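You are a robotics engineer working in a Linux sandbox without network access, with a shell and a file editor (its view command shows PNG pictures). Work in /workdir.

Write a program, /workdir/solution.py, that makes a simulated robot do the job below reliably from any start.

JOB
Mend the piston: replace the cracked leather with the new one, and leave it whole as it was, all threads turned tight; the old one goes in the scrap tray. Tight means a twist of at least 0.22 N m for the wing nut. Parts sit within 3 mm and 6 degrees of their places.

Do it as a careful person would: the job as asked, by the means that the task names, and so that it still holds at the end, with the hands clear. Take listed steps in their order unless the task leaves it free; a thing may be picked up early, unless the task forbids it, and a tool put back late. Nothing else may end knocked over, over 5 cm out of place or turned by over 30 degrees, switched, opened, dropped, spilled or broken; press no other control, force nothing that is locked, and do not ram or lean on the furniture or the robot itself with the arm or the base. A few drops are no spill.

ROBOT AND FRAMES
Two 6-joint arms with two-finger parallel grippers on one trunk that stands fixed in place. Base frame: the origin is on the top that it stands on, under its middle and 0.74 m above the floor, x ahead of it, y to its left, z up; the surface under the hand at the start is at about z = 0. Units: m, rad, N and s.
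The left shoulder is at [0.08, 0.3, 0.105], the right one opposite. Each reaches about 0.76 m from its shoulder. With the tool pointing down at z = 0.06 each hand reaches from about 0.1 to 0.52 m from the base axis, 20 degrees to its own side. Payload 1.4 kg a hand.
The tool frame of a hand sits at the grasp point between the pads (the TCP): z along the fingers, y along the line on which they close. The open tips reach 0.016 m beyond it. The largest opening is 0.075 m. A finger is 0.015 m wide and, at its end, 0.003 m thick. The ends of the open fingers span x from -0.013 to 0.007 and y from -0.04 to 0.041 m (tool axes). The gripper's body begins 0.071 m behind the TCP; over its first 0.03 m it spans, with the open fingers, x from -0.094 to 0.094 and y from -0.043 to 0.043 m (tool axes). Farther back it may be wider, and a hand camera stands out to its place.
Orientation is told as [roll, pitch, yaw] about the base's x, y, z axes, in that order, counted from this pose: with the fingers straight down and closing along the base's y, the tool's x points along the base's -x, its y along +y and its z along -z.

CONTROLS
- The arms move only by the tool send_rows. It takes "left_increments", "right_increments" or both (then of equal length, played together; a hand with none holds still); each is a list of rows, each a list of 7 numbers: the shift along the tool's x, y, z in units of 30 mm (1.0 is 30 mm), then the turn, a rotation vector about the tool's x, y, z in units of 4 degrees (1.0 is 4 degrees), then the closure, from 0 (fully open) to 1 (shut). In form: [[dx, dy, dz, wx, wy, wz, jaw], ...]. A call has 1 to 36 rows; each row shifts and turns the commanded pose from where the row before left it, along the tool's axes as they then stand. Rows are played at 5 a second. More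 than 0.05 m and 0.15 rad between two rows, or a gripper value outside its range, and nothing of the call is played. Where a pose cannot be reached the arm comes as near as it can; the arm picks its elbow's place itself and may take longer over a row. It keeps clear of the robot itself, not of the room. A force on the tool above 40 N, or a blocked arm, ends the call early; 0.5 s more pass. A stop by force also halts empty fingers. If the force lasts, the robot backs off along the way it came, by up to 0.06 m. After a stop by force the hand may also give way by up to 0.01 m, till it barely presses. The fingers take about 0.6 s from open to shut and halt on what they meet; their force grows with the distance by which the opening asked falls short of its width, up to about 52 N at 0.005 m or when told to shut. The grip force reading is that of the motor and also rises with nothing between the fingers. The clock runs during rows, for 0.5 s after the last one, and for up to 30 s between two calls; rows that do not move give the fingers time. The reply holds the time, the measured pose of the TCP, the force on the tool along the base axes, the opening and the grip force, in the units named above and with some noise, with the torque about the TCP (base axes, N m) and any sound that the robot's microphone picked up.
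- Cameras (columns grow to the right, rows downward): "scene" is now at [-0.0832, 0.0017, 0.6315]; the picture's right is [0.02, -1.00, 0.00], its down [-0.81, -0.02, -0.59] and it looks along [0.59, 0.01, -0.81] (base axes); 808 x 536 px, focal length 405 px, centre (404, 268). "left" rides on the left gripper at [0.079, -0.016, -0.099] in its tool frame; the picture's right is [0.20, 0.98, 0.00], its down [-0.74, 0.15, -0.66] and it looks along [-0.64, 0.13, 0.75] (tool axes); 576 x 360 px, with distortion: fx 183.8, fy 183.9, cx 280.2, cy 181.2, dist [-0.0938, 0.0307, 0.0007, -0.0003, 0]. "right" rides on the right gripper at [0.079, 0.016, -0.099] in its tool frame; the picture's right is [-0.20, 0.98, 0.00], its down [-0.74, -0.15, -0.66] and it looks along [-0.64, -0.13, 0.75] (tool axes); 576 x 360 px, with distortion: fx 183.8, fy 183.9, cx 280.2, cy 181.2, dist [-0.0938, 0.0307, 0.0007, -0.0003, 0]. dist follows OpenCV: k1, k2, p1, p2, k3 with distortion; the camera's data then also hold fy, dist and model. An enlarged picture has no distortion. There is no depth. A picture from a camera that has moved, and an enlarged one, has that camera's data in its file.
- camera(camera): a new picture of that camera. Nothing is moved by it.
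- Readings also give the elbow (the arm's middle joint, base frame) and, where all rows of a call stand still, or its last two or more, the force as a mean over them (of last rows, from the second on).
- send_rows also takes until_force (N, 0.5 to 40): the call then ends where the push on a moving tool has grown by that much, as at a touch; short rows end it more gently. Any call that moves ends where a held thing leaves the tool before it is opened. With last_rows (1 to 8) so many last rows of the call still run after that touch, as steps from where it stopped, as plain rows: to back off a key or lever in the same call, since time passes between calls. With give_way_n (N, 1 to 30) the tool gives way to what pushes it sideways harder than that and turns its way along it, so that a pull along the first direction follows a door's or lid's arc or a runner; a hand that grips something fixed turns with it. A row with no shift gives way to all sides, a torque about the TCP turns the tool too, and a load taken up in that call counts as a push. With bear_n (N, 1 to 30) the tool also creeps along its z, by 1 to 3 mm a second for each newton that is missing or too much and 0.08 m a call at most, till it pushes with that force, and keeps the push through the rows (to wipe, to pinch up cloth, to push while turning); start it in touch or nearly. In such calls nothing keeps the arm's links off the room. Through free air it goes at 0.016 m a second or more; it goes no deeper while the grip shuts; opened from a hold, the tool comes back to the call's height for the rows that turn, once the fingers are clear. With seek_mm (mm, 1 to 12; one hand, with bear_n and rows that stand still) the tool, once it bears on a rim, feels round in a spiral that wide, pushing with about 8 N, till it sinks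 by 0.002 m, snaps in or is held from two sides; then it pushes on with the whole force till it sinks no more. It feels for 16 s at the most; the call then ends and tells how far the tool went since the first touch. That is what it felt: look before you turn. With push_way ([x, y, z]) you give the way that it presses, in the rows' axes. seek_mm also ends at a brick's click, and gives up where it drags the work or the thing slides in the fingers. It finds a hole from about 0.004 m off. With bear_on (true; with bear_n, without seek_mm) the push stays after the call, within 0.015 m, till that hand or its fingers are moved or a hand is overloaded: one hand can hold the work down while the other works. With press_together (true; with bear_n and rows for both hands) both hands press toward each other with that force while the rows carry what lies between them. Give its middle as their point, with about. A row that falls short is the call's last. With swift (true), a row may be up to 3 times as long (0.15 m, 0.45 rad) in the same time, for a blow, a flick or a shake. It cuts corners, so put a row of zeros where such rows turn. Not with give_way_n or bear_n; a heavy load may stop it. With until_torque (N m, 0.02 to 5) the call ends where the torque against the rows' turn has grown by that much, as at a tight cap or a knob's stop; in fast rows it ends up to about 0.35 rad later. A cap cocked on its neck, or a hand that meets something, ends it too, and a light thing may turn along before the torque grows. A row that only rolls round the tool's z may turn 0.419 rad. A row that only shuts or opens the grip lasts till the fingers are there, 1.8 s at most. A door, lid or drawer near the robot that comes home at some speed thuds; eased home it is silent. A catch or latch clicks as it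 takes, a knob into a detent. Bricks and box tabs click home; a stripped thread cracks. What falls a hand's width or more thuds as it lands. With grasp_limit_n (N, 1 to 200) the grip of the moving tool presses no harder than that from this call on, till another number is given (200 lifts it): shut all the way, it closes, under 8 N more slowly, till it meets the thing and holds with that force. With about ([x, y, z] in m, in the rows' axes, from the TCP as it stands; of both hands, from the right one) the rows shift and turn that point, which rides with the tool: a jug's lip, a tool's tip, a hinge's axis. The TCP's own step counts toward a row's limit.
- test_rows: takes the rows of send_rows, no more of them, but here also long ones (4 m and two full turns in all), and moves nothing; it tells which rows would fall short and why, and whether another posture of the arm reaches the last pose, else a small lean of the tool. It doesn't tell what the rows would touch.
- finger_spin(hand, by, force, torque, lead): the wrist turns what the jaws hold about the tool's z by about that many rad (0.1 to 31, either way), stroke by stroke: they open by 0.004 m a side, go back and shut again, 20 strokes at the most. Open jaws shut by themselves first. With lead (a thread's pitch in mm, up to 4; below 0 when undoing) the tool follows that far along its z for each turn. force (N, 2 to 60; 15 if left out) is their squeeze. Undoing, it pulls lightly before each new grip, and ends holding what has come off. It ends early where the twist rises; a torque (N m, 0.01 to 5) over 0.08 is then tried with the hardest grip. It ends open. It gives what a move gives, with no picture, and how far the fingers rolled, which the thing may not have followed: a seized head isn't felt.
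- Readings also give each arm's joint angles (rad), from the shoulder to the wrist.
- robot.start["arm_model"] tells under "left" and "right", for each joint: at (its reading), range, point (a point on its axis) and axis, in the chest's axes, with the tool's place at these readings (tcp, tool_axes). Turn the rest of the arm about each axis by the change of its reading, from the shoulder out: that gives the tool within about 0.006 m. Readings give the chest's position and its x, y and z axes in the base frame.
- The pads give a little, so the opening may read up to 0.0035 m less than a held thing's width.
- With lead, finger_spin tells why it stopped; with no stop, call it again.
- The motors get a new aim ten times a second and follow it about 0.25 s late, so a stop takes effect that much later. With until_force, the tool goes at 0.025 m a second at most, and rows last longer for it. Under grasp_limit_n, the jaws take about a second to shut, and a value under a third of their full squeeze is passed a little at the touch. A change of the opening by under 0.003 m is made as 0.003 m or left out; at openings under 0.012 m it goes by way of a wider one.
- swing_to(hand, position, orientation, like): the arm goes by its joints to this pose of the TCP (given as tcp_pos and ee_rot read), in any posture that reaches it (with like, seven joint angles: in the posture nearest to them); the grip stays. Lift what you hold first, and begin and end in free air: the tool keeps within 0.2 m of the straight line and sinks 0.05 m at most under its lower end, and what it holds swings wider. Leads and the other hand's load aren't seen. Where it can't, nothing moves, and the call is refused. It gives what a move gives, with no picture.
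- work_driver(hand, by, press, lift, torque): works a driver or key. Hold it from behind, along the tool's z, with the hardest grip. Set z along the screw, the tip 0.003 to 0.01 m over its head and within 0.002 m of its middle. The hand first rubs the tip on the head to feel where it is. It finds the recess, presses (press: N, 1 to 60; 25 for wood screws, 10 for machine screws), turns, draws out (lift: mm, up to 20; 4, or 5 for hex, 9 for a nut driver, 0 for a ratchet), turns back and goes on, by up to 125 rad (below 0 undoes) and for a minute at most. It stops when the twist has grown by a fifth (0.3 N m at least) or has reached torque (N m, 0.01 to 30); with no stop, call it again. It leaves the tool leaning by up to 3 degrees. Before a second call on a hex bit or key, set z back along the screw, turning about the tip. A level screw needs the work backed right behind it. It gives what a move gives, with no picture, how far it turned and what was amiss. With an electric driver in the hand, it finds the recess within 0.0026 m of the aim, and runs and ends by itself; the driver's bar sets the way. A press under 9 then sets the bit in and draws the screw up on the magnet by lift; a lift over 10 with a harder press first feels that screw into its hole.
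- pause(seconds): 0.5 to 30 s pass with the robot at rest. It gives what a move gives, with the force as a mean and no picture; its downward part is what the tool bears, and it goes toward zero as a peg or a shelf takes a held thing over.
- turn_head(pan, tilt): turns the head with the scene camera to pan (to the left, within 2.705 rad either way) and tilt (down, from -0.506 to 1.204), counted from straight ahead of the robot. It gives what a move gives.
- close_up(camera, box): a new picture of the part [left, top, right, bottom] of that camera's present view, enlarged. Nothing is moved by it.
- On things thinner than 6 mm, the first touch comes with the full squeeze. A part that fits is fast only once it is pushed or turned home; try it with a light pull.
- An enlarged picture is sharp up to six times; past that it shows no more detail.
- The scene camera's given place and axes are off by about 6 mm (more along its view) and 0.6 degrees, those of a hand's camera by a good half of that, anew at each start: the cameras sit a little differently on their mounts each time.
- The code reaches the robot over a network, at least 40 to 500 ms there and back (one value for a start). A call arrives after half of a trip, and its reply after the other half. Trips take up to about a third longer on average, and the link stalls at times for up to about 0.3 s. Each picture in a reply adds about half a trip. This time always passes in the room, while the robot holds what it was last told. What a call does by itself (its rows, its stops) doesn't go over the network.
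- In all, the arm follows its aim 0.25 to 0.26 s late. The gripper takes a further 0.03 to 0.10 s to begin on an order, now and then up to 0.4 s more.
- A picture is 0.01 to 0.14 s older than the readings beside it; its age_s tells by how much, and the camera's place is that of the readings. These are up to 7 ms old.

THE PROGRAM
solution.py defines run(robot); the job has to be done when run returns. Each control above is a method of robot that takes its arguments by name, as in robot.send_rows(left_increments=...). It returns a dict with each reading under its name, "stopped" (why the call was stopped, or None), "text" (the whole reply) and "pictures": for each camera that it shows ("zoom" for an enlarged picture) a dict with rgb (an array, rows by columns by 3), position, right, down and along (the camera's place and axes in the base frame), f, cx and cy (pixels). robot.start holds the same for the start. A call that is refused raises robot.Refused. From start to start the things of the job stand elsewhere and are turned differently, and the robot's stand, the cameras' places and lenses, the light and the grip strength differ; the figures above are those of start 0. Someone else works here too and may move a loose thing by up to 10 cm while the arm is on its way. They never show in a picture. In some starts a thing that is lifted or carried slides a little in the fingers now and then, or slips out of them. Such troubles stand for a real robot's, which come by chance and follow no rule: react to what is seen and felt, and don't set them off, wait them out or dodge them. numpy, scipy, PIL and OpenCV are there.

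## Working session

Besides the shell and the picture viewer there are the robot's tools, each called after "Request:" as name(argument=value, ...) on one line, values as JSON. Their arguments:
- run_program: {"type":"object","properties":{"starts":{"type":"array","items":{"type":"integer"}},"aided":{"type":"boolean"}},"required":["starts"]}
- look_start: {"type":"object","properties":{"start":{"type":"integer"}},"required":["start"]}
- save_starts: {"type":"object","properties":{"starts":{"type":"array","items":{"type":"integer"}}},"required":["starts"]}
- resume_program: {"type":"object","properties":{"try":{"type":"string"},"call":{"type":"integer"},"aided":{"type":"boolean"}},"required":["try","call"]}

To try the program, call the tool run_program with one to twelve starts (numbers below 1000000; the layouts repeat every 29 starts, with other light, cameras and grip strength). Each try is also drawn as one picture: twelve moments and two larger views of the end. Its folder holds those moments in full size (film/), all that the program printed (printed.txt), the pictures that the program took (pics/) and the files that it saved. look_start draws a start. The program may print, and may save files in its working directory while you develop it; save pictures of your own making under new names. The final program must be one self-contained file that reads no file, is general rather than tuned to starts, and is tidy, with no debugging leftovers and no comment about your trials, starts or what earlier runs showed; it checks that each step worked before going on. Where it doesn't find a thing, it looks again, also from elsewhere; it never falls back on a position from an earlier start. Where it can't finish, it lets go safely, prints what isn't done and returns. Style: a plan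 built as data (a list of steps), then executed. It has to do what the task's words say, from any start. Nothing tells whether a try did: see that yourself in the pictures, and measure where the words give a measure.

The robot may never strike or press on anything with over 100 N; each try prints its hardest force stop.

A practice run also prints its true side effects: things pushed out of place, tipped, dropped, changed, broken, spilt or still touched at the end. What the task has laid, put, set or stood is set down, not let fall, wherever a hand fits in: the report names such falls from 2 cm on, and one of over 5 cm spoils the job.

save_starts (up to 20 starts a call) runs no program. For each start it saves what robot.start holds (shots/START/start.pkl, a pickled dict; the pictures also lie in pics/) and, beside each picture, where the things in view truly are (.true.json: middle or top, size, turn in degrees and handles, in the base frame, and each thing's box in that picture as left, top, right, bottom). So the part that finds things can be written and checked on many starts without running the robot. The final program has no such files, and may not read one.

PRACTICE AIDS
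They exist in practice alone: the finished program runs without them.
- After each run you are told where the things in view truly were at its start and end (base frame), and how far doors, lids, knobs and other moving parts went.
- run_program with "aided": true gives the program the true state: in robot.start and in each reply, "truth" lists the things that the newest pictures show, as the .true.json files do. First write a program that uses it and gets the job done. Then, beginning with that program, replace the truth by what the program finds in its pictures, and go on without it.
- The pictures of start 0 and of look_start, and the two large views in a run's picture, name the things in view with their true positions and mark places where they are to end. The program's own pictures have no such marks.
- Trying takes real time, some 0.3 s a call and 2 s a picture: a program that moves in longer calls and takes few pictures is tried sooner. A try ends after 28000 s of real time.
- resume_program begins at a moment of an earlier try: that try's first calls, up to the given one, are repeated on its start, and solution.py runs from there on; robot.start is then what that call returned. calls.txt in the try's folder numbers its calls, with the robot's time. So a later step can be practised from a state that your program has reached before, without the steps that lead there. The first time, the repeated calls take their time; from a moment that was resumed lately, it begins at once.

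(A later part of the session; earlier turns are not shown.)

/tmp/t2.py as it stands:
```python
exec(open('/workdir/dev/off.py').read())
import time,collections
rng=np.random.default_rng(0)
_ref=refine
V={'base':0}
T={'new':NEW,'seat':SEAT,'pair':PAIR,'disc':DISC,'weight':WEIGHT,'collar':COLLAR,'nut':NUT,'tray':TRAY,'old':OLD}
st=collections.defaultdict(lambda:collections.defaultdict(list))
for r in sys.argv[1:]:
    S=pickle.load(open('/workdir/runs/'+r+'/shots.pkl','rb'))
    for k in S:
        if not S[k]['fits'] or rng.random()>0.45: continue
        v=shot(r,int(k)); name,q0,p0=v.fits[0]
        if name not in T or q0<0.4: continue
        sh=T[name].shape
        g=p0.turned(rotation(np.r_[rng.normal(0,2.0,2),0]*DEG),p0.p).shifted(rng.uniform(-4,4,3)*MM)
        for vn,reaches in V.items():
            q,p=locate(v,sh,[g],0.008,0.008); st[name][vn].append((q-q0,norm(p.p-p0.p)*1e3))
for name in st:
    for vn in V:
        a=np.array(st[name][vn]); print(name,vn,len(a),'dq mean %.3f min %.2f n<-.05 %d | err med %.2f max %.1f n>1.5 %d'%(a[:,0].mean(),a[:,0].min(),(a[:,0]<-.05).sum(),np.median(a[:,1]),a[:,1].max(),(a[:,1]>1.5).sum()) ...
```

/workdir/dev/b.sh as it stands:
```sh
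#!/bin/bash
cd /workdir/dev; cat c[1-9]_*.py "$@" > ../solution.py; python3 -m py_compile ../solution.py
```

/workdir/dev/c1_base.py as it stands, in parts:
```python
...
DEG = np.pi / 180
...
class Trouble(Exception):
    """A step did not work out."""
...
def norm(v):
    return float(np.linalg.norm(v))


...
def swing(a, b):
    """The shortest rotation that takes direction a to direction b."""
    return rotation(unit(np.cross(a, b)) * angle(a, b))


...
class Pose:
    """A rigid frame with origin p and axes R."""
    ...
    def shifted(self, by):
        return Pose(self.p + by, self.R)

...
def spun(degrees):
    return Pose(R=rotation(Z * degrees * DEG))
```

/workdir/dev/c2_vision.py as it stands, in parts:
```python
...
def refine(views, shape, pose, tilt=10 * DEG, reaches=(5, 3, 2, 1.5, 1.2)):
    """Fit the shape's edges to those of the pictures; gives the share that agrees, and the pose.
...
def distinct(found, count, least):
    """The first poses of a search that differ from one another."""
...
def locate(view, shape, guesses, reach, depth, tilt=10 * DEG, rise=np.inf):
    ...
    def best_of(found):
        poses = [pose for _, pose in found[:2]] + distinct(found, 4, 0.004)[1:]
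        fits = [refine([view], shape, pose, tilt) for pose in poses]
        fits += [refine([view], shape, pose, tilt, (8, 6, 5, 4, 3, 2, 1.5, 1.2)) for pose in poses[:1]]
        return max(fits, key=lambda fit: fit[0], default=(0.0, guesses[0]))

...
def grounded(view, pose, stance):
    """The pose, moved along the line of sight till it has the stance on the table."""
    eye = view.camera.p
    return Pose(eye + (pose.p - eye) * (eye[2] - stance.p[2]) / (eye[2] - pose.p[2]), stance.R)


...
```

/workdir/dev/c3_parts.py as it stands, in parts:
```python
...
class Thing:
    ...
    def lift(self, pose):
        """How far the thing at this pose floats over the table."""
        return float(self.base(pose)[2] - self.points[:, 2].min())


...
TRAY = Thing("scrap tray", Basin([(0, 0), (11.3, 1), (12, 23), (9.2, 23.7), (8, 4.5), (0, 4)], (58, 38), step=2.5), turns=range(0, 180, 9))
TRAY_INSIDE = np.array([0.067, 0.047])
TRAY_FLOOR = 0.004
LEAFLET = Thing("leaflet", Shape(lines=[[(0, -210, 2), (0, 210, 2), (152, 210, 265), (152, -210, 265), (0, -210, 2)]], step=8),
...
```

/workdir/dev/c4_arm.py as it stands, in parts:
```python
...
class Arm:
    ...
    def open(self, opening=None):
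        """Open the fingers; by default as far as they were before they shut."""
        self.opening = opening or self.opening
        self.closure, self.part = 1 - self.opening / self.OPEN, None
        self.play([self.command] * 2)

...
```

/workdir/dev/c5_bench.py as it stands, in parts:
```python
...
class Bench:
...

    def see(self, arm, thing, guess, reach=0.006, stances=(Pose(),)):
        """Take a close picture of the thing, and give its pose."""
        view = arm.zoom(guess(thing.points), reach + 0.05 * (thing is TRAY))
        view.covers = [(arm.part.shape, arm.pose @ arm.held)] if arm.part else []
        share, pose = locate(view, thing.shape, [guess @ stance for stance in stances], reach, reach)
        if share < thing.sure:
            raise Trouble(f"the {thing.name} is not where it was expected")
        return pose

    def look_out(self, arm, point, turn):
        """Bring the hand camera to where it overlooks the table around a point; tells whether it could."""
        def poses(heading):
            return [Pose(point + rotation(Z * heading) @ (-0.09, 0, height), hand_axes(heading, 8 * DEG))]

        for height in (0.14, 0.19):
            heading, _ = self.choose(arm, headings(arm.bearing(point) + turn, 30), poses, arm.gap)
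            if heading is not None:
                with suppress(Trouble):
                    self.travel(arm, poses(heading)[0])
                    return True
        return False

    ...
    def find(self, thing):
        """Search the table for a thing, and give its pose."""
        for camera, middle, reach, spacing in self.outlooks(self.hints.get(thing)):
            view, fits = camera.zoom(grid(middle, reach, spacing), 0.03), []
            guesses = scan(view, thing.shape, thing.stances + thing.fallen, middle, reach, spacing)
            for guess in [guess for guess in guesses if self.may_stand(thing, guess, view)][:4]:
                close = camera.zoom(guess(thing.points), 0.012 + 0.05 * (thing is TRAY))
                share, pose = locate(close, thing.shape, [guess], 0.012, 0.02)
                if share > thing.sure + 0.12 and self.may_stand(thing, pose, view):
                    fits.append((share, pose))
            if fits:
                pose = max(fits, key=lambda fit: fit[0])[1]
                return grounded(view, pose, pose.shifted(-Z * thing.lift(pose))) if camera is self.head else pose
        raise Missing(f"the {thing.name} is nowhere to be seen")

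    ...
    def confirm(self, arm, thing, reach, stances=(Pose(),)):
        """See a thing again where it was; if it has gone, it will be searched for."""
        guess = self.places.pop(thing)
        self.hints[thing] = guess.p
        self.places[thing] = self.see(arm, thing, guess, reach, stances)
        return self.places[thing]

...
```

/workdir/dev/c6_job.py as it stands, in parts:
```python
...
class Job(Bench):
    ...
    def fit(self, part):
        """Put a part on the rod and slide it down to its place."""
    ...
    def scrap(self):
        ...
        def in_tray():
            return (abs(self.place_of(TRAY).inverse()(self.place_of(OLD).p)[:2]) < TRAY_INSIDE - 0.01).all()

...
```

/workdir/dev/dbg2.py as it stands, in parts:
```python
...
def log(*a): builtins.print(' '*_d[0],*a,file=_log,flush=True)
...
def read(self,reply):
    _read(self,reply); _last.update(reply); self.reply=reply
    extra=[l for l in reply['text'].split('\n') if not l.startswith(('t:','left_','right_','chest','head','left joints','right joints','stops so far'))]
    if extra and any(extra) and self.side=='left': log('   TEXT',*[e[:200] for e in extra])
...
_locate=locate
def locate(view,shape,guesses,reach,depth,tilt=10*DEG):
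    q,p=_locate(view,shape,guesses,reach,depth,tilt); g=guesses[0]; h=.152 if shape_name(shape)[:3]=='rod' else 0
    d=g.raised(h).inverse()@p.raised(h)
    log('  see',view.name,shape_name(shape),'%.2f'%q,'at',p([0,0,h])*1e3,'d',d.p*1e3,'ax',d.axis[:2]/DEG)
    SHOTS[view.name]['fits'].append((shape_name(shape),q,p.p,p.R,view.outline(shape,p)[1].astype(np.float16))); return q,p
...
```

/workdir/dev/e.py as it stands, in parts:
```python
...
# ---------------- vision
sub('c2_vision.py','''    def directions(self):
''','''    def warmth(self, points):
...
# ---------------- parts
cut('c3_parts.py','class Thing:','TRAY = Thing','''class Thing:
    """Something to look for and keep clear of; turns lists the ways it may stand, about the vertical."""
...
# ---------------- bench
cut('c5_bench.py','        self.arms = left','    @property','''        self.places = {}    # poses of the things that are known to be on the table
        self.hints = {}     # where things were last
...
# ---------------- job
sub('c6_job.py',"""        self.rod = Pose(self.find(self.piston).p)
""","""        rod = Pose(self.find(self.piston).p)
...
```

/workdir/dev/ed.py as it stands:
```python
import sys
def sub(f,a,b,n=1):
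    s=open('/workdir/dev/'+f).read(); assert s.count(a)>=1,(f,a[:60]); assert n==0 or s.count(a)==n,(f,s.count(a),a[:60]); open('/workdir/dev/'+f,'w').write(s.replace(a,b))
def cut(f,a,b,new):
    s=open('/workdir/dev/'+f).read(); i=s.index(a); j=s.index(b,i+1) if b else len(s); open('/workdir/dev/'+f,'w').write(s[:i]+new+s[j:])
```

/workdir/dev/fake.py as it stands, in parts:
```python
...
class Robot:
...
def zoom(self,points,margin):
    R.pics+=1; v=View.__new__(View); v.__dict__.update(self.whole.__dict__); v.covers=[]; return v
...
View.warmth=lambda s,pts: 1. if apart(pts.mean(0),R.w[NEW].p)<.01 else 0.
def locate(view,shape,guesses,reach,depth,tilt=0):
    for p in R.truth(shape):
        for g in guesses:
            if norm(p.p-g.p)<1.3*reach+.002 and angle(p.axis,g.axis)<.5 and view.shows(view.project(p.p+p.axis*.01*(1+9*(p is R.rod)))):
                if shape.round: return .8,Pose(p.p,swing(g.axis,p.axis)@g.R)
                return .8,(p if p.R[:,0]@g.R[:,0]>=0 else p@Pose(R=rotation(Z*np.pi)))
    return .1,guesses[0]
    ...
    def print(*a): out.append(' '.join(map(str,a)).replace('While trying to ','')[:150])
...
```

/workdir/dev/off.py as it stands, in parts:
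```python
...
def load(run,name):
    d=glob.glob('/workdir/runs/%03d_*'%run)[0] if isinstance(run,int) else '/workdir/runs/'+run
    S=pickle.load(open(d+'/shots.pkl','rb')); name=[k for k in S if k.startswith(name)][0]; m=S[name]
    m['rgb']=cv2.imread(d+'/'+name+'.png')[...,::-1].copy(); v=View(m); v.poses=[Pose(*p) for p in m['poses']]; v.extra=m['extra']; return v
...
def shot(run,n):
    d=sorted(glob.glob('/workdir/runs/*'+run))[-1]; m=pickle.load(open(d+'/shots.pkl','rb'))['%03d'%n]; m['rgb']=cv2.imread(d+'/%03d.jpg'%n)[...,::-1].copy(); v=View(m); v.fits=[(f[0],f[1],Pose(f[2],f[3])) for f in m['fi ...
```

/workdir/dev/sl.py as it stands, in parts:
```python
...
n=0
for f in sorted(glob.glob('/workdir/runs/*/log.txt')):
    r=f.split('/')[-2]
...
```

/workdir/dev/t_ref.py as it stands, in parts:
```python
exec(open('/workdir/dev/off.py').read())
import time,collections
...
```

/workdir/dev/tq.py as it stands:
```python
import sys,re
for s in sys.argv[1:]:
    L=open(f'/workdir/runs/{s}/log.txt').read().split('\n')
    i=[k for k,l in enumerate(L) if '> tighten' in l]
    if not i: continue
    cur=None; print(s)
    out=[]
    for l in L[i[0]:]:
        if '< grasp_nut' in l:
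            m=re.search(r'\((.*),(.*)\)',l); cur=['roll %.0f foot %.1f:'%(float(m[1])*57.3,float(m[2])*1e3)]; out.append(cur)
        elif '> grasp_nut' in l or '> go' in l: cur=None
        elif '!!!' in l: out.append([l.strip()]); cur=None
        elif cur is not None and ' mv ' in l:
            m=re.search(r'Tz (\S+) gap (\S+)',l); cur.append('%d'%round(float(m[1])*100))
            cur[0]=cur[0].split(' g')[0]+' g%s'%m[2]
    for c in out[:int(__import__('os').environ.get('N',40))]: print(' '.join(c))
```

```bash
cd /workdir/dev && python3 - <<'E'
from ed import *
cut('c5_bench.py','    def see(self, arm, thing, guess','    def look_out(','''    def see(self, arm, thing, guess, reach, stances=(Pose(),), rise=np.inf):
        """Take a close picture of the thing, and give its pose. The tray's distance is taken from the table."""
        view = arm.zoom(guess(thing.points), reach + 0.05 * (thing is TRAY))
        view.covers = [(arm.part.shape, arm.pose @ arm.held)] if arm.part else []
        share, pose = locate(view, thing.shape, [guess @ stance for stance in stances], reach, reach, rise=rise)
        if share < thing.sure:
            raise Trouble(f"the {thing.name} is not where it was expected")
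        return grounded(view, pose, Pose(R=pose.R)) if thing is TRAY else pose

''')
sub('c5_bench.py','''self.see(arm, thing, guess, reach, stances)''','''self.see(arm, thing, guess, reach, stances, rise=0.022)''')
sub('c5_bench.py','''                pose = max(fits, key=lambda fit: fit[0])[1]
                return grounded(view, pose, pose.shifted(-Z * thing.lift(pose))) if camera is self.head else pose
''','''                pose = max(fits, key=lambda fit: fit[0])[1]
                return grounded(view, pose, pose.shifted(-Z * thing.lift(pose))) if camera is self.head or thing is TRAY else pose
''')
sub('dbg2.py','''def locate(view,shape,guesses,reach,depth,tilt=10*DEG):
    q,p=_locate(view,shape,guesses,reach,depth,tilt)''','''def locate(view,shape,guesses,reach,depth,tilt=10*DEG,rise=np.inf):
    q,p=_locate(view,shape,guesses,reach,depth,tilt,rise)''')
sub('fake.py','def locate(view,shape,guesses,reach,depth,tilt=0):','def locate(view,shape,guesses,reach,depth,tilt=0,rise=0):')
E
cat > t_tray.py <<'E'
exec(open('/workdir/dev/off.py').read())
import re,time
rng=np.random.default_rng(0); E=[]
for r in sorted(glob.glob('/workdir/runs/04[56]_*')):
    L=open(r+'/log.txt').read(); r=r.split('/')[-1]
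    L=L[L.index('> scrap'):]
    ids=[int(x) for x in re.findall(r'see (\d+) tray',L)]
    ids=ids[:2] if '168' not in r else [68,79,90,101,111]
    for k,n in enumerate(ids):
        v=shot(r,n); p0=v.fits[0][2]; p0=grounded(v,p0,Pose(R=swing(p0.axis,Z)@p0.R)); reach=0.035 if k==0 or '168' in r else 0.012
        fits=[]
        for _ in range(5):
            g=p0.shifted(np.r_[rng.uniform(-1,1,2)*reach*.55,0])@spun(rng.uniform(-3,3))
            fits.append(locate(v,TRAY.shape,[g@spun(t) for t in (-8,0,8)],reach,reach,rise=0.022))
        best=max(fits+[v.fits[0][1:]],key=lambda f:f[0])
        e=[norm((grounded(v,p,Pose()).p-best[1].p)[:2])*1e3 for q,p in fits]; E+=e
        print(r[4:],n,'best %.2f z %.0f |'%(best[0],best[1].p[2]*1e3),' '.join('%.2f/%.0f'%(f[0],x) for f,x in zip(fits,e)),flush=True)
print(np.percentile(E,[50,90,99,100]))
E
python3 t_tray.py
```

```text
start126 69 best 0.83 z 5 | 0.81/4 0.81/4 0.82/4 0.83/4 0.82/4
start126 70 best 0.70 z 7 | 0.67/7 0.68/7 0.66/7 0.66/7 0.55/7
start127 69 best 0.67 z 5 | 0.66/3 0.66/4 0.66/3 0.66/3 0.67/3
start127 70 best 0.59 z 4 | 0.59/4 0.59/4 0.57/4 0.59/4 0.58/6
start129 68 best 0.73 z 4 | 0.73/3 0.73/3 0.72/3 0.73/3 0.73/3
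start129 69 best 0.70 z 5 | 0.64/5 0.61/5 0.63/5 0.62/5 0.64/5
start131 68 best 0.78 z 3 | 0.78/2 0.77/3 0.76/3 0.78/2 0.78/2
start131 69 best 0.70 z 3 | 0.66/3 0.70/3 0.69/3 0.67/3 0.69/3
start132 70 best 0.55 z 1 | 0.53/1 0.54/1 0.53/1 0.55/0 0.53/1
start132 71 best 0.71 z 1 | 0.67/1 0.67/1 0.67/1 0.67/1 0.67/1
start135 65 best 0.73 z 2 | 0.71/2 0.73/2 0.73/2 0.73/2 0.73/2
start135 66 best 0.66 z 1 | 0.60/1 0.60/1 0.58/1 0.59/1 0.59/1
start136 76 best 0.77 z 5 | 0.77/4 0.76/4 0.77/4 0.76/4 0.77/4
start136 77 best 0.73 z 4 | 0.68/5 0.67/5 0.67/5 0.67/5 0.68/5
start138 78 best 0.73 z -2 | 0.70/1 0.69/1 0.72/1 0.70/1 0.70/1
start138 79 best 0.65 z 1 | 0.63/0 0.63/0 0.63/0 0.63/0 0.63/0
start140 80 best 0.76 z -1 | 0.76/1 0.76/1 0.75/1 0.75/1 0.75/1
start140 81 best 0.67 z -1 | 0.62/2 0.63/2 0.62/2 0.62/2 0.63/2
start141 73 best 0.83 z 6 | 0.83/4 0.82/4 0.83/4 0.82/4 0.83/4
start141 74 best 0.71 z 6 | 0.67/4 0.67/4 0.67/4 0.67/4 0.67/4
start143 74 best 0.80 z 4 | 0.79/3 0.76/3 0.79/3 0.80/3 0.77/3
start143 75 best 0.70 z 4 | 0.66/6 0.59/6 0.65/4 0.65/4 0.65/4
start144 69 best 0.70 z 1 | 0.67/0 0.67/0 0.67/0 0.66/0 0.67/0
start144 70 best 0.62 z 1 | 0.54/7 0.58/1 0.54/7 0.53/7 0.57/1
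start150 73 best 0.73 z -0 | 0.72/0 0.73/2 0.73/0 0.71/0 0.66/1
start150 74 best 0.75 z 1 | 0.71/1 0.70/1 0.71/1 0.71/1 0.71/1
start152 74 best 0.73 z 9 | 0.73/8 0.72/8 0.73/8 0.73/8 0.73/8
start152 75 best 0.70 z 8 | 0.61/7 0.61/10 0.59/7 0.60/5 0.64/11
start159 67 best 0.69 z 1 | 0.68/1 0.63/1 0.69/1 0.63/1 0.61/1
start159 68 best 0.69 z -1 | 0.64/1 0.63/1 0.64/1 0.63/1 0.64/1
start162 71 best 0.76 z 3 | 0.70/5 0.69/5 0.73/5 0.72/5 0.70/5
start162 72 best 0.70 z 1 | 0.64/1 0.65/1 0.64/1 0.65/1 0.65/1
start163 67 best 0.73 z 12 | 0.71/10 0.72/10 0.71/10 0.72/10 0.72/10
start163 68 best 0.70 z 10 | 0.66/10 0.49/9 0.49/9 0.66/11 0.48/7
start168 68 best 0.66 z 2 | 0.66/2 0.66/1 0.66/2 0.60/5 0.66/2
start168 79 best 0.64 z 0 | 0.52/11 0.63/0 0.56/10 0.61/11 0.64/0
start168 90 best 0.63 z 1 | 0.57/12 0.53/12 0.63/1 0.56/10 0.63/1
start168 101 best 0.66 z 1 | 0.58/3 0.66/1 0.51/11 0.61/4 0.00/25
start168 111 best 0.61 z -9 | 0.49/21 0.51/22 0.48/18 0.48/21 0.61/7
start171 67 best 0.63 z -1 | 0.63/1 0.62/1 0.63/1 0.63/1 0.63/1
start171 68 best 0.66 z 1 | 0.60/1 0.59/1 0.60/1 0.60/1 0.60/1
start173 68 best 0.69 z 2 | 0.66/2 0.69/2 0.68/2 0.68/2 0.68/2
start173 69 best 0.67 z 1 | 0.61/2 0.60/1 0.60/1 0.60/1 0.61/1
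[ 2.76  9.12 20.96 25.36]
```

```bash
cd /workdir/dev && sed -n '/^def locate/,/^def grid/p' c2_vision.py && cp c2_vision.py /tmp/c2.bak && python3 - <<'E'
from ed import *
sub('c2_vision.py','''        poses = [pose for _, pose in found[:2]] + distinct(found, 4, 0.004)[1:]
''','''        poses = [pose for _, pose in found[:2]] + distinct(found, 4, 0.004)[1:] + distinct(found, 4, 0.012)[1:]
''')
E
sed -e "s/glob.glob('\/workdir\/runs\/04\[56\]_\*')/glob.glob('\/workdir\/runs\/046_start1[56][238]')/" t_tray.py > /tmp/t3.py; python3 /tmp/t3.py
```

```text
def locate(view, shape, guesses, reach, depth, tilt=10 * DEG, rise=np.inf):
    """Find the shape within reach (across the view), depth (along it) and rise (upward) of one of the guesses."""
    def near(poses, across, along):
        found = search(view, shape, poses, across, np.linspace(-along, along, 2 * int(np.ceil(along / 0.005)) + 1))
        return [(score, pose) for score, pose in found if abs(pose.p[2] - guesses[0].p[2]) < rise]

    def best_of(found):
        poses = [pose for _, pose in found[:2]] + distinct(found, 4, 0.004)[1:]
        fits = [refine([view], shape, pose, tilt) for pose in poses]
        fits += [refine([view], shape, pose, tilt, (8, 6, 5, 4, 3, 2, 1.5, 1.2)) for pose in poses[:1]]
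        return max(fits, key=lambda fit: fit[0], default=(0.0, guesses[0]))

    found = near(guesses, reach, depth)
    if reach > 0.015:
        found = near(distinct(found, 5, reach / 3), reach / 2, depth / 2)
    share, pose = best_of(found)
    if len(guesses) > 1 and not shape.round:
        pose = pose.turned(swing(pose.axis, max((guess.axis for guess in guesses), key=pose.axis.dot)), pose.p)
        return best_of(near([pose @ spun(turn) for turn in range(-9, 10, 2)], 0.003, 0.003))
    return share, pose


def grid(middle, reach, spacing):
start152 74 best 0.73 z 9 | 0.73/8 0.73/8 0.73/8 0.73/8 0.73/8
start152 75 best 0.70 z 8 | 0.62/7 0.66/6 0.62/7 0.65/6 0.62/7
start162 71 best 0.76 z 3 | 0.69/3 0.69/3 0.70/3 0.69/3 0.70/3
start162 72 best 0.70 z 1 | 0.65/1 0.65/1 0.63/1 0.65/1 0.65/1
start163 67 best 0.73 z 12 | 0.71/10 0.72/10 0.72/10 0.73/10 0.70/10
start163 68 best 0.70 z 10 | 0.66/11 0.51/22 0.59/10 0.66/11 0.45/8
start168 68 best 0.66 z 0 | 0.66/0 0.66/0 0.60/3 0.65/0 0.66/0
start168 79 best 0.67 z 1 | 0.64/0 0.63/0 0.00/26 0.67/0 0.64/1
start168 90 best 0.65 z 1 | 0.63/1 0.63/1 0.65/1 0.64/1 0.65/1
start168 101 best 0.67 z 1 | 0.60/3 0.66/1 0.53/10 0.67/1 0.66/1
start168 111 best 0.65 z 1 | 0.65/0 0.65/0 0.63/0 0.64/0 0.65/0
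[ 3.31 10.08 24.09 26.08]
```

```bash
cd /workdir/dev && python3 - <<'E'
from ed import *
sub('c5_bench.py','''        """Take a close picture of the thing, and give its pose. The tray's distance is taken from the table."""''','''        """Take a close picture of the thing, and give its pose."""''')
sub('c5_bench.py','''        return grounded(view, pose, Pose(R=pose.R)) if thing is TRAY else pose
''','''        return pose
''')
sub('c5_bench.py''','''if camera is self.head or thing is TRAY else pose''','''if camera is self.head else pose''')
sub('c2_vision.py','''        poses = [pose for _, pose in found[:2]] + distinct(found, 4, 0.004)[1:] + distinct(found, 4, 0.012)[1:]
        fits = [refine([view], shape, pose, tilt) for pose in poses]
''','''        poses = [pose for _, pose in found[:2]] + distinct(found, 4, 0.004) + distinct(found, 4, 0.012)
        fits = [refine([view], shape, pose, tilt) for pose in dict.fromkeys(poses)]
''')
s=open('t_tray.py').read()
s=s.replace("p0=grounded(v,p0,Pose(R=swing(p0.axis,Z)@p0.R)); reach","p0=grounded(v,p0,Pose(R=swing(p0.axis,Z)@p0.R)) if k==0 or '168' in r else p0; reach").replace("norm((grounded(v,p,Pose()).p-best[1].p)[:2])","norm(p.p-best[1].p)").replace("        print(r[4:]","        if max(e)>4: print(r[4:]")
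open('t_tray.py','w').write(s)
E
python3 t_tray.py > /tmp/o1.txt & python3 /tmp/t2.py 045_start126 045_start131 045_start136 045_start143; wait; cat /tmp/o1.txt
```

```text
new base 35 dq mean -0.004 min -0.11 n<-.05 2 | err med 0.11 max 18.5 n>1.5 5
nut base 38 dq mean -0.007 min -0.05 n<-.05 1 | err med 0.08 max 5.0 n>1.5 2
collar base 26 dq mean -0.007 min -0.05 n<-.05 0 | err med 0.03 max 0.2 n>1.5 0
weight base 34 dq mean -0.005 min -0.05 n<-.05 0 | err med 0.02 max 0.1 n>1.5 0
disc base 23 dq mean -0.003 min -0.12 n<-.05 1 | err med 0.07 max 2.1 n>1.5 1
pair base 8 dq mean 0.015 min -0.02 n<-.05 0 | err med 0.13 max 0.3 n>1.5 0
tray base 13 dq mean 0.018 min -0.14 n<-.05 1 | err med 0.84 max 15.3 n>1.5 3
seat base 23 dq mean -0.011 min -0.05 n<-.05 0 | err med 0.03 max 0.1 n>1.5 0
old base 3 dq mean -0.008 min -0.04 n<-.05 0 | err med 3.96 max 5.0 n>1.5 2
start127 69 best 0.67 z 5 | 0.66/0 0.66/3 0.65/16 0.66/0 0.67/0
start131 68 best 0.78 z 3 | 0.78/0 0.77/5 0.76/5 0.78/0 0.78/0
start132 70 best 0.55 z 1 | 0.55/7 0.55/8 0.54/8 0.55/0 0.53/2
start152 75 best 0.70 z 8 | 0.65/1 0.66/0 0.63/21 0.65/1 0.63/21
start162 71 best 0.76 z 3 | 0.70/6 0.69/6 0.73/5 0.72/5 0.70/6
start168 101 best 0.67 z 1 | 0.58/12 0.66/0 0.67/2 0.61/11 0.67/0
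start168 111 best 0.66 z 1 | 0.49/21 0.51/22 0.65/0 0.66/0 0.65/0
[ 0.16  3.43 21.17 22.2 ]
```

```bash
cd /workdir/dev && python3 - <<'E'
from ed import *
sub('c6_job.py','TRAY_INSIDE - 0.01).all()','TRAY_PLAY).all()')
sub('c3_parts.py','TRAY_INSIDE = np.array([0.067, 0.047])\n','TRAY_PLAY = np.array([0.046, 0.026])    # how far from its middle a leather can lie in it\n')
E
grep -n TRAY_INSIDE c*.py; ./b.sh dbg2.py && python3 fake.py "[0,5,23]" | cut -c1-100; mkdir -p bak/h && cp c[1-9]_*.py dbg2.py fake.py bak/h/
```

```text
0 OK t 1021 calls 506 pics 156 cpu 13 (0.023, 'piston') ([280, -40, 180], 0, 0) 0 1
5 OK t 1106 calls 552 pics 159 cpu 17 (0.016, 'piston') ([360, -40, 140], 0, 0) 0 1
23 OK t 1038 calls 516 pics 156 cpu 18 (0.022, 'piston') ([280, -40, 180], 0, 0) 0 1
```

Request:
run_program(starts=[174,175,176,177,178,180,182,183,186,195,197,198])

```text
start 174: the program ran to its end; ended at 1362 s after 741 calls; force stops 0; side effects: none; picture: runs/047_start174/film.png
truly, at the start (base frame, m): new leather middle [0.374, 0.094, 0.008], turned -98.0 degrees; brass valve seat middle [0.29, 0.15, 0.084], turned -90.0 degrees; red valve disc middle [0.29, 0.15, 0.104], turned -90.0 degrees; iron valve weight middle [0.29, 0.15, 0.119], turned -90.0 degrees; steel collar middle [0.29, 0.15, 0.136], turned -90.0 degrees; wing nut middle [0.29, 0.15, 0.154], turned -90.0 degrees; cracked leather middle [0.29, 0.15, 0.073], turned -90.0 degrees; scrap top [0.37, -0.1, 0.004], turned -90.0 degrees; piston leaflet middle [0.614, 0.278, 0.133], turned -91.0 degrees; scrap tray middle [0.37, -0.1, 0.012], turned -90.0 degrees; seedling pot middle [0.65, -0.44, 0.043], turned 0.0 degrees
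truly, at the end (base frame, m): new leather middle [0.29, 0.15, 0.074], turned -36.0 degrees; brass valve seat middle [0.29, 0.15, 0.085], turned -91.0 degrees; red valve disc middle [0.289, 0.15, 0.104], turned -46.0 degrees; iron valve weight middle [0.289, 0.149, 0.119], turned -88.0 degrees; steel collar middle [0.289, 0.15, 0.136], turned 1.0 degrees; wing nut middle [0.29, 0.15, 0.154], turned -98.0 degrees; cracked leather middle [0.374, -0.099, 0.012], turned 50.0 degrees; scrap top [0.373, -0.088, 0.004], turned -90.0 degrees; scrap tray middle [0.373, -0.088, 0.012], turned -90.0 degrees; piston leaflet middle [0.614, 0.278, 0.133], turned -91.0 degrees; seedling pot middle [0.65, -0.44, 0.043], turned 0.0 degrees
While trying to unscrew the wing nut and set it aside: the arm fell short.
While trying to unscrew the wing nut and set it aside: the arm fell short.
While trying to start the wing nut on its thread: the wing nut slipped from the fingers.
The piston is mended.

start 175: the program ran to its end; ended at 1333 s after 675 calls; force stops 0; side effects: none; picture: runs/047_start175/film.png
truly, at the start (base frame, m): new leather middle [0.393, 0.1, 0.008], turned 24.0 degrees; brass valve seat middle [0.29, 0.15, 0.084], turned -90.0 degrees; red valve disc middle [0.29, 0.15, 0.104], turned -90.0 degrees; iron valve weight middle [0.29, 0.15, 0.119], turned -90.0 degrees; wing nut middle [0.29, 0.15, 0.154], turned -90.0 degrees; cracked leather middle [0.29, 0.15, 0.073], turned -90.0 degrees; scrap top [0.37, -0.1, 0.004], turned -90.0 degrees; piston leaflet middle [0.56, 0.275, 0.133], turned -89.0 degrees; scrap tray middle [0.37, -0.1, 0.012], turned -90.0 degrees; seedling pot middle [0.65, -0.44, 0.043], turned 0.0 degrees
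truly, at the end (base frame, m): new leather middle [0.291, 0.15, 0.074], turned 60.0 degrees; brass valve seat middle [0.29, 0.151, 0.085], turned 0.0 degrees; red valve disc middle [0.291, 0.149, 0.104], turned -44.0 degrees; iron valve weight middle [0.291, 0.15, 0.119], turned -89.0 degrees; steel collar middle [0.291, 0.15, 0.136], turned 0.0 degrees; wing nut middle [0.29, 0.15, 0.154], turned -113.0 degrees; cracked leather middle [0.37, -0.095, 0.012], turned 59.0 degrees; scrap top [0.37, -0.088, 0.004], turned -91.0 degrees; piston leaflet middle [0.56, 0.275, 0.133], turned -89.0 degrees; scrap tray middle [0.37, -0.088, 0.012], turned -91.0 degrees; seedling pot middle [0.65, -0.44, 0.043], turned 0.0 degrees
The piston is mended.

start 176: the program ran to its end; ended at 1239 s after 702 calls; force stops 0; side effects: none; picture: runs/047_start176/film.png
truly, at the start (base frame, m): new leather middle [0.162, 0.165, 0.008], turned -50.0 degrees; brass valve seat middle [0.29, 0.15, 0.084], turned -90.0 degrees; red valve disc middle [0.29, 0.15, 0.104], turned -90.0 degrees; iron valve weight middle [0.29, 0.15, 0.119], turned -90.0 degrees; steel collar middle [0.29, 0.15, 0.136], turned -90.0 degrees; wing nut middle [0.29, 0.15, 0.154], turned -90.0 degrees; cracked leather middle [0.29, 0.15, 0.073], turned -90.0 degrees; scrap top [0.37, -0.1, 0.004], turned -90.0 degrees; piston leaflet middle [0.575, 0.19, 0.133], turned -98.0 degrees; scrap tray middle [0.37, -0.1, 0.012], turned -90.0 degrees; seedling pot middle [0.65, -0.44, 0.043], turned 0.0 degrees
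truly, at the end (base frame, m): 
While trying to fit the valve disc: the valve disc is not where it was expected.
The piston is mended.

start 177: the program ran to its end; ended at 1373 s after 693 calls; force stops 0; side effects: none; picture: runs/047_start177/film.png
truly, at the start (base frame, m): new leather middle [0.155, 0.144, 0.008], turned 155.0 degrees; brass valve seat middle [0.29, 0.15, 0.084], turned -90.0 degrees; red valve disc middle [0.29, 0.15, 0.104], turned -90.0 degrees; iron valve weight middle [0.29, 0.15, 0.119], turned -90.0 degrees; steel collar middle [0.29, 0.15, 0.136], turned -90.0 degrees; wing nut middle [0.29, 0.15, 0.154], turned -90.0 degrees; cracked leather middle [0.29, 0.15, 0.073], turned -90.0 degrees; scrap top [0.293, -0.107, 0.004], turned 172.0 degrees; piston leaflet middle [0.564, 0.289, 0.133], turned -83.0 degrees; scrap tray middle [0.293, -0.107, 0.012], turned 172.0 degrees; seedling pot middle [0.65, -0.44, 0.043], turned 0.0 degrees
truly, at the end (base frame, m): new leather middle [0.291, 0.15, 0.074], turned -77.0 degrees; brass valve seat middle [0.291, 0.15, 0.085], turned -91.0 degrees; red valve disc middle [0.291, 0.15, 0.104], turned -43.0 degrees; iron valve weight middle [0.29, 0.149, 0.119], turned 0.0 degrees; steel collar middle [0.29, 0.149, 0.136], turned -90.0 degrees; wing nut middle [0.29, 0.15, 0.154], turned -119.0 degrees; cracked leather middle [0.287, -0.102, 0.012], turned 133.0 degrees; scrap top [0.283, -0.104, 0.004], turned 171.0 degrees; piston leaflet middle [0.564, 0.289, 0.133], turned -83.0 degrees; scrap tray middle [0.283, -0.104, 0.012], turned 171.0 degrees; seedling pot middle [0.65, -0.44, 0.043], turned 0.0 degrees
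While trying to fit the valve disc: the valve disc is not where it was expected.
The piston is mended.

start 178: the program ran to its end; ended at 1267 s after 704 calls; force stops 0; side effects: none; picture: runs/047_start178/film.png
truly, at the start (base frame, m): new leather middle [0.172, 0.151, 0.008], turned 138.0 degrees; brass valve seat middle [0.29, 0.15, 0.084], turned -90.0 degrees; red valve disc middle [0.29, 0.15, 0.104], turned -90.0 degrees; iron valve weight middle [0.29, 0.15, 0.119], turned -90.0 degrees; steel collar middle [0.29, 0.15, 0.136], turned -90.0 degrees; wing nut middle [0.29, 0.15, 0.154], turned -90.0 degrees; cracked leather middle [0.29, 0.15, 0.073], turned -90.0 degrees; scrap top [0.37, -0.1, 0.004], turned -90.0 degrees; piston leaflet middle [0.571, 0.173, 0.133], turned -96.0 degrees; scrap tray middle [0.37, -0.1, 0.012], turned -90.0 degrees; seedling pot middle [0.65, -0.44, 0.043], turned 0.0 degrees
truly, at the end (base frame, m): 
The piston is mended.

start 180: the program ran to its end; ended at 1289 s after 693 calls; force stops 0; side effects: none; picture: runs/047_start180/film.png
truly, at the start (base frame, m): new leather middle [0.141, 0.081, 0.008], turned -128.0 degrees; brass valve seat middle [0.29, 0.15, 0.084], turned -90.0 degrees; red valve disc middle [0.29, 0.15, 0.104], turned -90.0 degrees; iron valve weight middle [0.29, 0.15, 0.119], turned -90.0 degrees; steel collar middle [0.29, 0.15, 0.136], turned -90.0 degrees; wing nut middle [0.29, 0.15, 0.154], turned -90.0 degrees; cracked leather middle [0.29, 0.15, 0.073], turned -90.0 degrees; scrap top [0.283, -0.094, 0.004], turned -90.0 degrees; piston leaflet middle [0.594, 0.235, 0.133], turned -90.0 degrees; scrap tray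 middle [0.283, -0.094, 0.012], turned -90.0 degrees; seedling pot middle [0.65, -0.44, 0.043], turned 0.0 degrees
truly, at the end (base frame, m): new leather middle [0.29, 0.149, 0.074], turned -40.0 degrees; brass valve seat middle [0.289, 0.15, 0.085], turned -92.0 degrees; red valve disc middle [0.29, 0.149, 0.104], turned 15.0 degrees; iron valve weight middle [0.29, 0.149, 0.119], turned 0.0 degrees; steel collar middle [0.29, 0.15, 0.136], turned -108.0 degrees; wing nut middle [0.29, 0.15, 0.154], turned -99.0 degrees; cracked leather middle [0.285, -0.089, 0.012], turned 54.0 degrees; scrap top [0.283, -0.085, 0.004], turned -90.0 degrees; scrap tray middle [0.283, -0.085, 0.012], turned -90.0 degrees; piston leaflet middle [0.594, 0.235, 0.133], turned -90.0 degrees; seedling pot middle [0.65, -0.44, 0.043], turned 0.0 degrees
The piston is mended.

start 182: the program ran to its end; ended at 1284 s after 676 calls; force stops 0; side effects: none; picture: runs/047_start182/film.png
truly, at the start (base frame, m): new leather middle [0.165, 0.041, 0.008], turned -149.0 degrees; brass valve seat middle [0.29, 0.15, 0.084], turned -90.0 degrees; red valve disc middle [0.29, 0.15, 0.104], turned -90.0 degrees; iron valve weight middle [0.29, 0.15, 0.119], turned -90.0 degrees; steel collar middle [0.29, 0.15, 0.136], turned -90.0 degrees; wing nut middle [0.29, 0.15, 0.154], turned -90.0 degrees; cracked leather middle [0.29, 0.15, 0.073], turned -90.0 degrees; scrap top [0.37, -0.1, 0.004], turned -90.0 degrees; scrap tray middle [0.37, -0.1, 0.012], turned -90.0 degrees; piston leaflet middle [0.615, 0.194, 0.133], turned -92.0 degrees; seedling pot middle [0.65, -0.44, 0.043], turned 0.0 degrees
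truly, at the end (base frame, m): new leather middle [0.291, 0.15, 0.074], turned -112.0 degrees; brass valve seat middle [0.29, 0.15, 0.085], turned -91.0 degrees; red valve disc middle [0.29, 0.149, 0.104], turned -75.0 degrees; iron valve weight middle [0.291, 0.15, 0.119], turned 15.0 degrees; steel collar middle [0.291, 0.15, 0.136], turned -76.0 degrees; wing nut middle [0.29, 0.15, 0.154], turned -107.0 degrees; cracked leather middle [0.375, -0.095, 0.012], turned 58.0 degrees; scrap top [0.37, -0.086, 0.004], turned -90.0 degrees; scrap tray middle [0.37, -0.086, 0.012], turned -90.0 degrees; piston leaflet middle [0.615, 0.194, 0.133], turned -92.0 degrees; seedling pot middle [0.65, -0.44, 0.043], turned 0.0 degrees
The piston is mended.

start 183: the program ran to its end; ended at 1374 s after 678 calls; force stops 0; side effects: none; picture: runs/047_start183/film.png
truly, at the start (base frame, m): new leather middle [0.353, 0.078, 0.008], turned 41.0 degrees; brass valve seat middle [0.29, 0.15, 0.084], turned -90.0 degrees; red valve disc middle [0.29, 0.15, 0.104], turned -90.0 degrees; iron valve weight middle [0.29, 0.15, 0.119], turned -90.0 degrees; steel collar middle [0.29, 0.15, 0.136], turned -90.0 degrees; wing nut middle [0.29, 0.15, 0.154], turned -90.0 degrees; cracked leather middle [0.29, 0.15, 0.073], turned -90.0 degrees; scrap top [0.37, -0.1, 0.004], turned -90.0 degrees; piston leaflet middle [0.57, 0.152, 0.133], turned -91.0 degrees; scrap tray middle [0.37, -0.1, 0.012], turned -90.0 degrees; seedling pot middle [0.65, -0.44, 0.043], turned 0.0 degrees
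truly, at the end (base frame, m): 
The piston is mended.

start 186: the program ran to its end; ended at 1247 s after 706 calls; force stops 0; side effects: none; picture: runs/047_start186/film.png
truly, at the start (base frame, m): new leather middle [0.148, 0.178, 0.008], turned -135.0 degrees; brass valve seat middle [0.29, 0.15, 0.084], turned -90.0 degrees; red valve disc middle [0.29, 0.15, 0.104], turned -90.0 degrees; iron valve weight middle [0.29, 0.15, 0.119], turned -90.0 degrees; steel collar middle [0.29, 0.15, 0.136], turned -90.0 degrees; wing nut middle [0.29, 0.15, 0.154], turned -90.0 degrees; cracked leather middle [0.29, 0.15, 0.073], turned -90.0 degrees; scrap top [0.37, -0.1, 0.004], turned -90.0 degrees; piston leaflet middle [0.575, 0.16, 0.133], turned -92.0 degrees; scrap tray middle [0.37, -0.1, 0.012], turned -90.0 degrees; seedling pot middle [0.65, -0.44, 0.043], turned 0.0 degrees
truly, at the end (base frame, m): new leather middle [0.29, 0.15, 0.074], turned -67.0 degrees; brass valve seat middle [0.29, 0.149, 0.085], turned -32.0 degrees; red valve disc middle [0.29, 0.15, 0.104], turned -90.0 degrees; iron valve weight middle [0.29, 0.15, 0.119], turned -90.0 degrees; steel collar middle [0.29, 0.15, 0.136], turned -21.0 degrees; wing nut middle [0.29, 0.15, 0.154], turned -103.0 degrees; cracked leather middle [0.376, -0.106, 0.012], turned 54.0 degrees; scrap top [0.37, -0.103, 0.004], turned -90.0 degrees; scrap tray middle [0.37, -0.103, 0.012], turned -90.0 degrees; piston leaflet middle [0.575, 0.16, 0.133], turned -92.0 degrees; seedling pot middle [0.65, -0.44, 0.043], turned 0.0 degrees
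While trying to fit the valve seat: the valve seat is not where it was expected.
The piston is mended.

start 195: the program ran to its end; ended at 1256 s after 678 calls; force stops 0; side effects: none; picture: runs/047_start195/film.png
truly, at the start (base frame, m): new leather middle [0.337, 0.26, 0.008], turned -95.0 degrees; brass valve seat middle [0.29, 0.15, 0.084], turned -90.0 degrees; red valve disc middle [0.29, 0.15, 0.104], turned -90.0 degrees; iron valve weight middle [0.29, 0.15, 0.119], turned -90.0 degrees; steel collar middle [0.29, 0.15, 0.136], turned -90.0 degrees; wing nut middle [0.29, 0.15, 0.154], turned -90.0 degrees; cracked leather middle [0.29, 0.15, 0.073], turned -90.0 degrees; scrap top [0.37, -0.1, 0.004], turned -90.0 degrees; piston leaflet middle [0.526, 0.266, 0.133], turned -94.0 degrees; scrap tray middle [0.37, -0.1, 0.012], turned -90.0 degrees; seedling pot middle [0.65, -0.44, 0.043], turned 0.0 degrees
truly, at the end (base frame, m): new leather middle [0.291, 0.15, 0.074], turned -126.0 degrees; brass valve seat middle [0.29, 0.15, 0.085], turned -91.0 degrees; red valve disc middle [0.291, 0.15, 0.104], turned -90.0 degrees; iron valve weight middle [0.29, 0.149, 0.119], turned -90.0 degrees; steel collar middle [0.29, 0.149, 0.136], turned -1.0 degrees; wing nut middle [0.29, 0.15, 0.154], turned -102.0 degrees; cracked leather middle [0.373, -0.1, 0.012], turned 58.0 degrees; scrap top [0.37, -0.1, 0.004], turned -90.0 degrees; piston leaflet middle [0.526, 0.266, 0.133], turned -94.0 degrees; scrap tray middle [0.37, -0.1, 0.012], turned -90.0 degrees; seedling pot middle [0.65, -0.44, 0.043], turned 0.0 degrees
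The piston is mended.

start 197: the program ran to its end; ended at 1439 s after 698 calls; force stops 0; side effects: none; picture: runs/047_start197/film.png
truly, at the start (base frame, m): new leather middle [0.145, -0.003, 0.008], turned 90.0 degrees; brass valve seat middle [0.29, 0.15, 0.084], turned -90.0 degrees; red valve disc middle [0.29, 0.15, 0.104], turned -90.0 degrees; iron valve weight middle [0.29, 0.15, 0.119], turned -90.0 degrees; steel collar middle [0.29, 0.15, 0.136], turned -90.0 degrees; wing nut middle [0.29, 0.15, 0.154], turned -90.0 degrees; cracked leather middle [0.29, 0.15, 0.073], turned -90.0 degrees; scrap top [0.37, -0.1, 0.004], turned -90.0 degrees; piston leaflet middle [0.475, 0.319, 0.133], turned -100.0 degrees; scrap tray middle [0.37, -0.1, 0.012], turned -90.0 degrees; seedling pot middle [0.65, -0.44, 0.043], turned 0.0 degrees
truly, at the end (base frame, m): new leather middle [0.291, 0.15, 0.074], turned 120.0 degrees; brass valve seat middle [0.291, 0.15, 0.085], turned -89.0 degrees; red valve disc middle [0.291, 0.15, 0.104], turned -30.0 degrees; iron valve weight middle [0.29, 0.149, 0.119], turned -90.0 degrees; steel collar middle [0.29, 0.15, 0.136], turned -89.0 degrees; wing nut middle [0.29, 0.15, 0.154], turned -105.0 degrees; cracked leather middle [0.374, -0.103, 0.012], turned 10.0 degrees; scrap top [0.366, -0.105, 0.004], turned -90.0 degrees; piston leaflet middle [0.475, 0.319, 0.133], turned -100.0 degrees; scrap tray middle [0.366, -0.105, 0.012], turned -90.0 degrees; seedling pot middle [0.65, -0.44, 0.043], turned 0.0 degrees
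While trying to fit the valve disc: the valve disc is not where it was expected.
The piston is mended.

start 198: the program ran to its end; ended at 1454 s after 725 calls; force stops 0; side effects: none; picture: runs/047_start198/film.png
truly, at the start (base frame, m): new leather middle [0.385, 0.075, 0.008], turned -143.0 degrees; brass valve seat middle [0.29, 0.15, 0.084], turned -90.0 degrees; red valve disc middle [0.29, 0.15, 0.104], turned -90.0 degrees; iron valve weight middle [0.29, 0.15, 0.119], turned -90.0 degrees; steel collar middle [0.29, 0.15, 0.136], turned -90.0 degrees; wing nut middle [0.29, 0.15, 0.154], turned -90.0 degrees; cracked leather middle [0.29, 0.15, 0.073], turned -90.0 degrees; scrap top [0.37, -0.1, 0.004], turned -90.0 degrees; piston leaflet middle [0.586, 0.2, 0.133], turned -85.0 degrees; scrap tray middle [0.37, -0.1, 0.012], turned -90.0 degrees; seedling pot middle [0.65, -0.44, 0.043], turned 0.0 degrees
truly, at the end (base frame, m): new leather middle [0.29, 0.151, 0.074], turned -114.0 degrees; brass valve seat middle [0.29, 0.151, 0.085], turned -102.0 degrees; red valve disc middle [0.29, 0.151, 0.104], turned -59.0 degrees; iron valve weight middle [0.29, 0.151, 0.119], turned -106.0 degrees; steel collar middle [0.291, 0.15, 0.136], turned -16.0 degrees; wing nut middle [0.29, 0.15, 0.154], turned -106.0 degrees; cracked leather middle [0.372, -0.095, 0.012], turned 61.0 degrees; scrap top [0.37, -0.092, 0.004], turned -90.0 degrees; scrap tray middle [0.37, -0.092, 0.012], turned -90.0 degrees; piston leaflet middle [0.586, 0.2, 0.133], turned -85.0 degrees; seedling pot middle [0.65, -0.44, 0.043], turned 0.0 degrees
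While trying to unscrew the wing nut and set it aside: the arm fell short.
While trying to fit the valve seat: the hand met something.
The piston is mended.
```

```bash
cd /workdir/dev; N=60 python3 tq.py 046_start150 | tail -5 | cut -c1-260; for s in 174 175 176 177 178 180 182 183 186 195 197 198; do echo -n "$s: "; N=60 python3 tq.py 047_start$s | tail -2 | head -1 | cut -c1-200; done; python3 - <<'E'
import json
for n in (5,0,17): print(n,[(t['name'][:8],t['yaw']) for t in json.load(open(f'/workdir/shots/{n}/pics/000_scene.true.json'))['things'] if 'nut' in t['name']])
E
ls /workdir/runs | awk -F_start '{if ($2%29==5) print}'
```

```text
roll 74 foot 143.5: g22.9 7 5 6 7 5 8 7 9 5 6 10 5 6 8 8 8 7 6 5 6 11 5 4 8 5 6 4 7 9 5 9
roll 74 foot 142.6: g22.9 5 9 3 9 9 9 7 7 10 9 4 3 6 4 9 3 6 5 6 3 5 7 7 6 7 11 4 5 10 4 5
roll 74 foot 142.2: g22.9 5 8 6 5 10 9 5 7 4 5 4 9 6 12 7 5 4 7 6 8 4 1 6 7 6 4 8 5 7 3 1
roll 74 foot 141.1: g74.8 3 8 9 8 4 8 7 5 7 4 7 7 10 5 9 4 2 10 7 7 14 13 16 23 24 23 23 25 22 21 18 30 15 32 32 40 51 1
!!! The piston is mended.
174: roll 70 foot 142.4: g75.1 7 10 8 7 5 8 8 6 4 7 6 7 6 9 8 5 9 11 9 22 22 27 22 16 20 20 18 23 17 25 26 31 31 29 27 24 38 22 31 35 32 35 52 -1
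175: roll 71 foot 142.3: g74.9 11 11 9 9 8 7 10 3 7 9 10 8 6 7 6 8 3 6 9 9 9 19 15 18 17 14 20 16 15 10 15 22 20 23 23 23 25 23 24 27 37 37 35 37 44 57 -3
176: roll 70 foot 142.2: g75.1 8 6 9 3 5 6 6 7 4 5 7 9 8 9 5 11 14 25 23 19 19 15 13 12 12 14 18 20 21 21 25 21 22 21 22 22 29 35 26 26 33 39 34 38 42 48 -3
177: roll 98 foot 142.1: g75.0 18 25 20 20 21 18 20 22 27 26 30 27 21 35 42 51 0
178: roll 70 foot 141.8: g74.6 4 7 4 7 7 7 7 3 6 6 9 11 9 -1 9 9 2 6 13 10 11 18 13 14 15 19 20 26 34 26 25 29 24 22 31 36 32 26 32 44 0
180: roll 72 foot 142.3: g74.4 6 4 7 6 6 6 9 7 13 8 6 6 6 9 7 6 6 11 13 16 14 17 23 22 24 19 20 17 21 29 32 27 36 31 39 46 0
182: roll 72 foot 142.3: g75.0 9 8 6 9 8 6 7 10 7 6 4 1 8 7 5 4 5 11 5 9 7 14 13 21 18 21 26 27 26 22 13 18 20 28 14 27 39 38 47 1
183: roll 71 foot 141.9: g74.9 8 7 6 6 11 0 5 6 6 8 8 4 4 6 4 6 8 9 13 15 16 18 20 16 20 25 27 27 30 24 19 25 32 34 31 40 37 46 1
186: roll 71 foot 141.9: g74.6 3 11 4 7 6 8 9 7 11 7 7 3 1 6 4 9 7 5 11 9 23 20 15 12 17 10 20 20 20 27 22 19 23 17 26 30 28 35 25 34 42 43 50 -1
195: roll 71 foot 142.4: g75.0 3 9 5 7 6 10 6 6 5 8 6 3 6 4 9 5 5 11 14 19 17 23 22 25 16 13 15 18 19 23 22 30 28 24 24 26 32 31 41 39 33 42 42 43 54 -1
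197: roll 72 foot 142.4: g74.5 8 9 8 8 6 6 7 5 9 6 6 6 10 7 9 5 7 5 10 9 14 15 18 22 19 25 25 19 19 18 23 20 27 19 22 19 28 32 39 41 46 -4
198: roll 70 foot 142.3: g74.6 10 7 7 7 2 6 6 4 6 7 1 10 6 5 8 10 9 11 8 7 16 16 17 19 23 19 25 27 25 28 24 22 32 31 35 31 34 41 41 46 -6
5 [('wing nut', -90.0)]
0 [('wing nut', -90.0)]
17 [('wing nut', -90.0)]
006_start5
025_start34
029_start63
030_start92
046_start150
```

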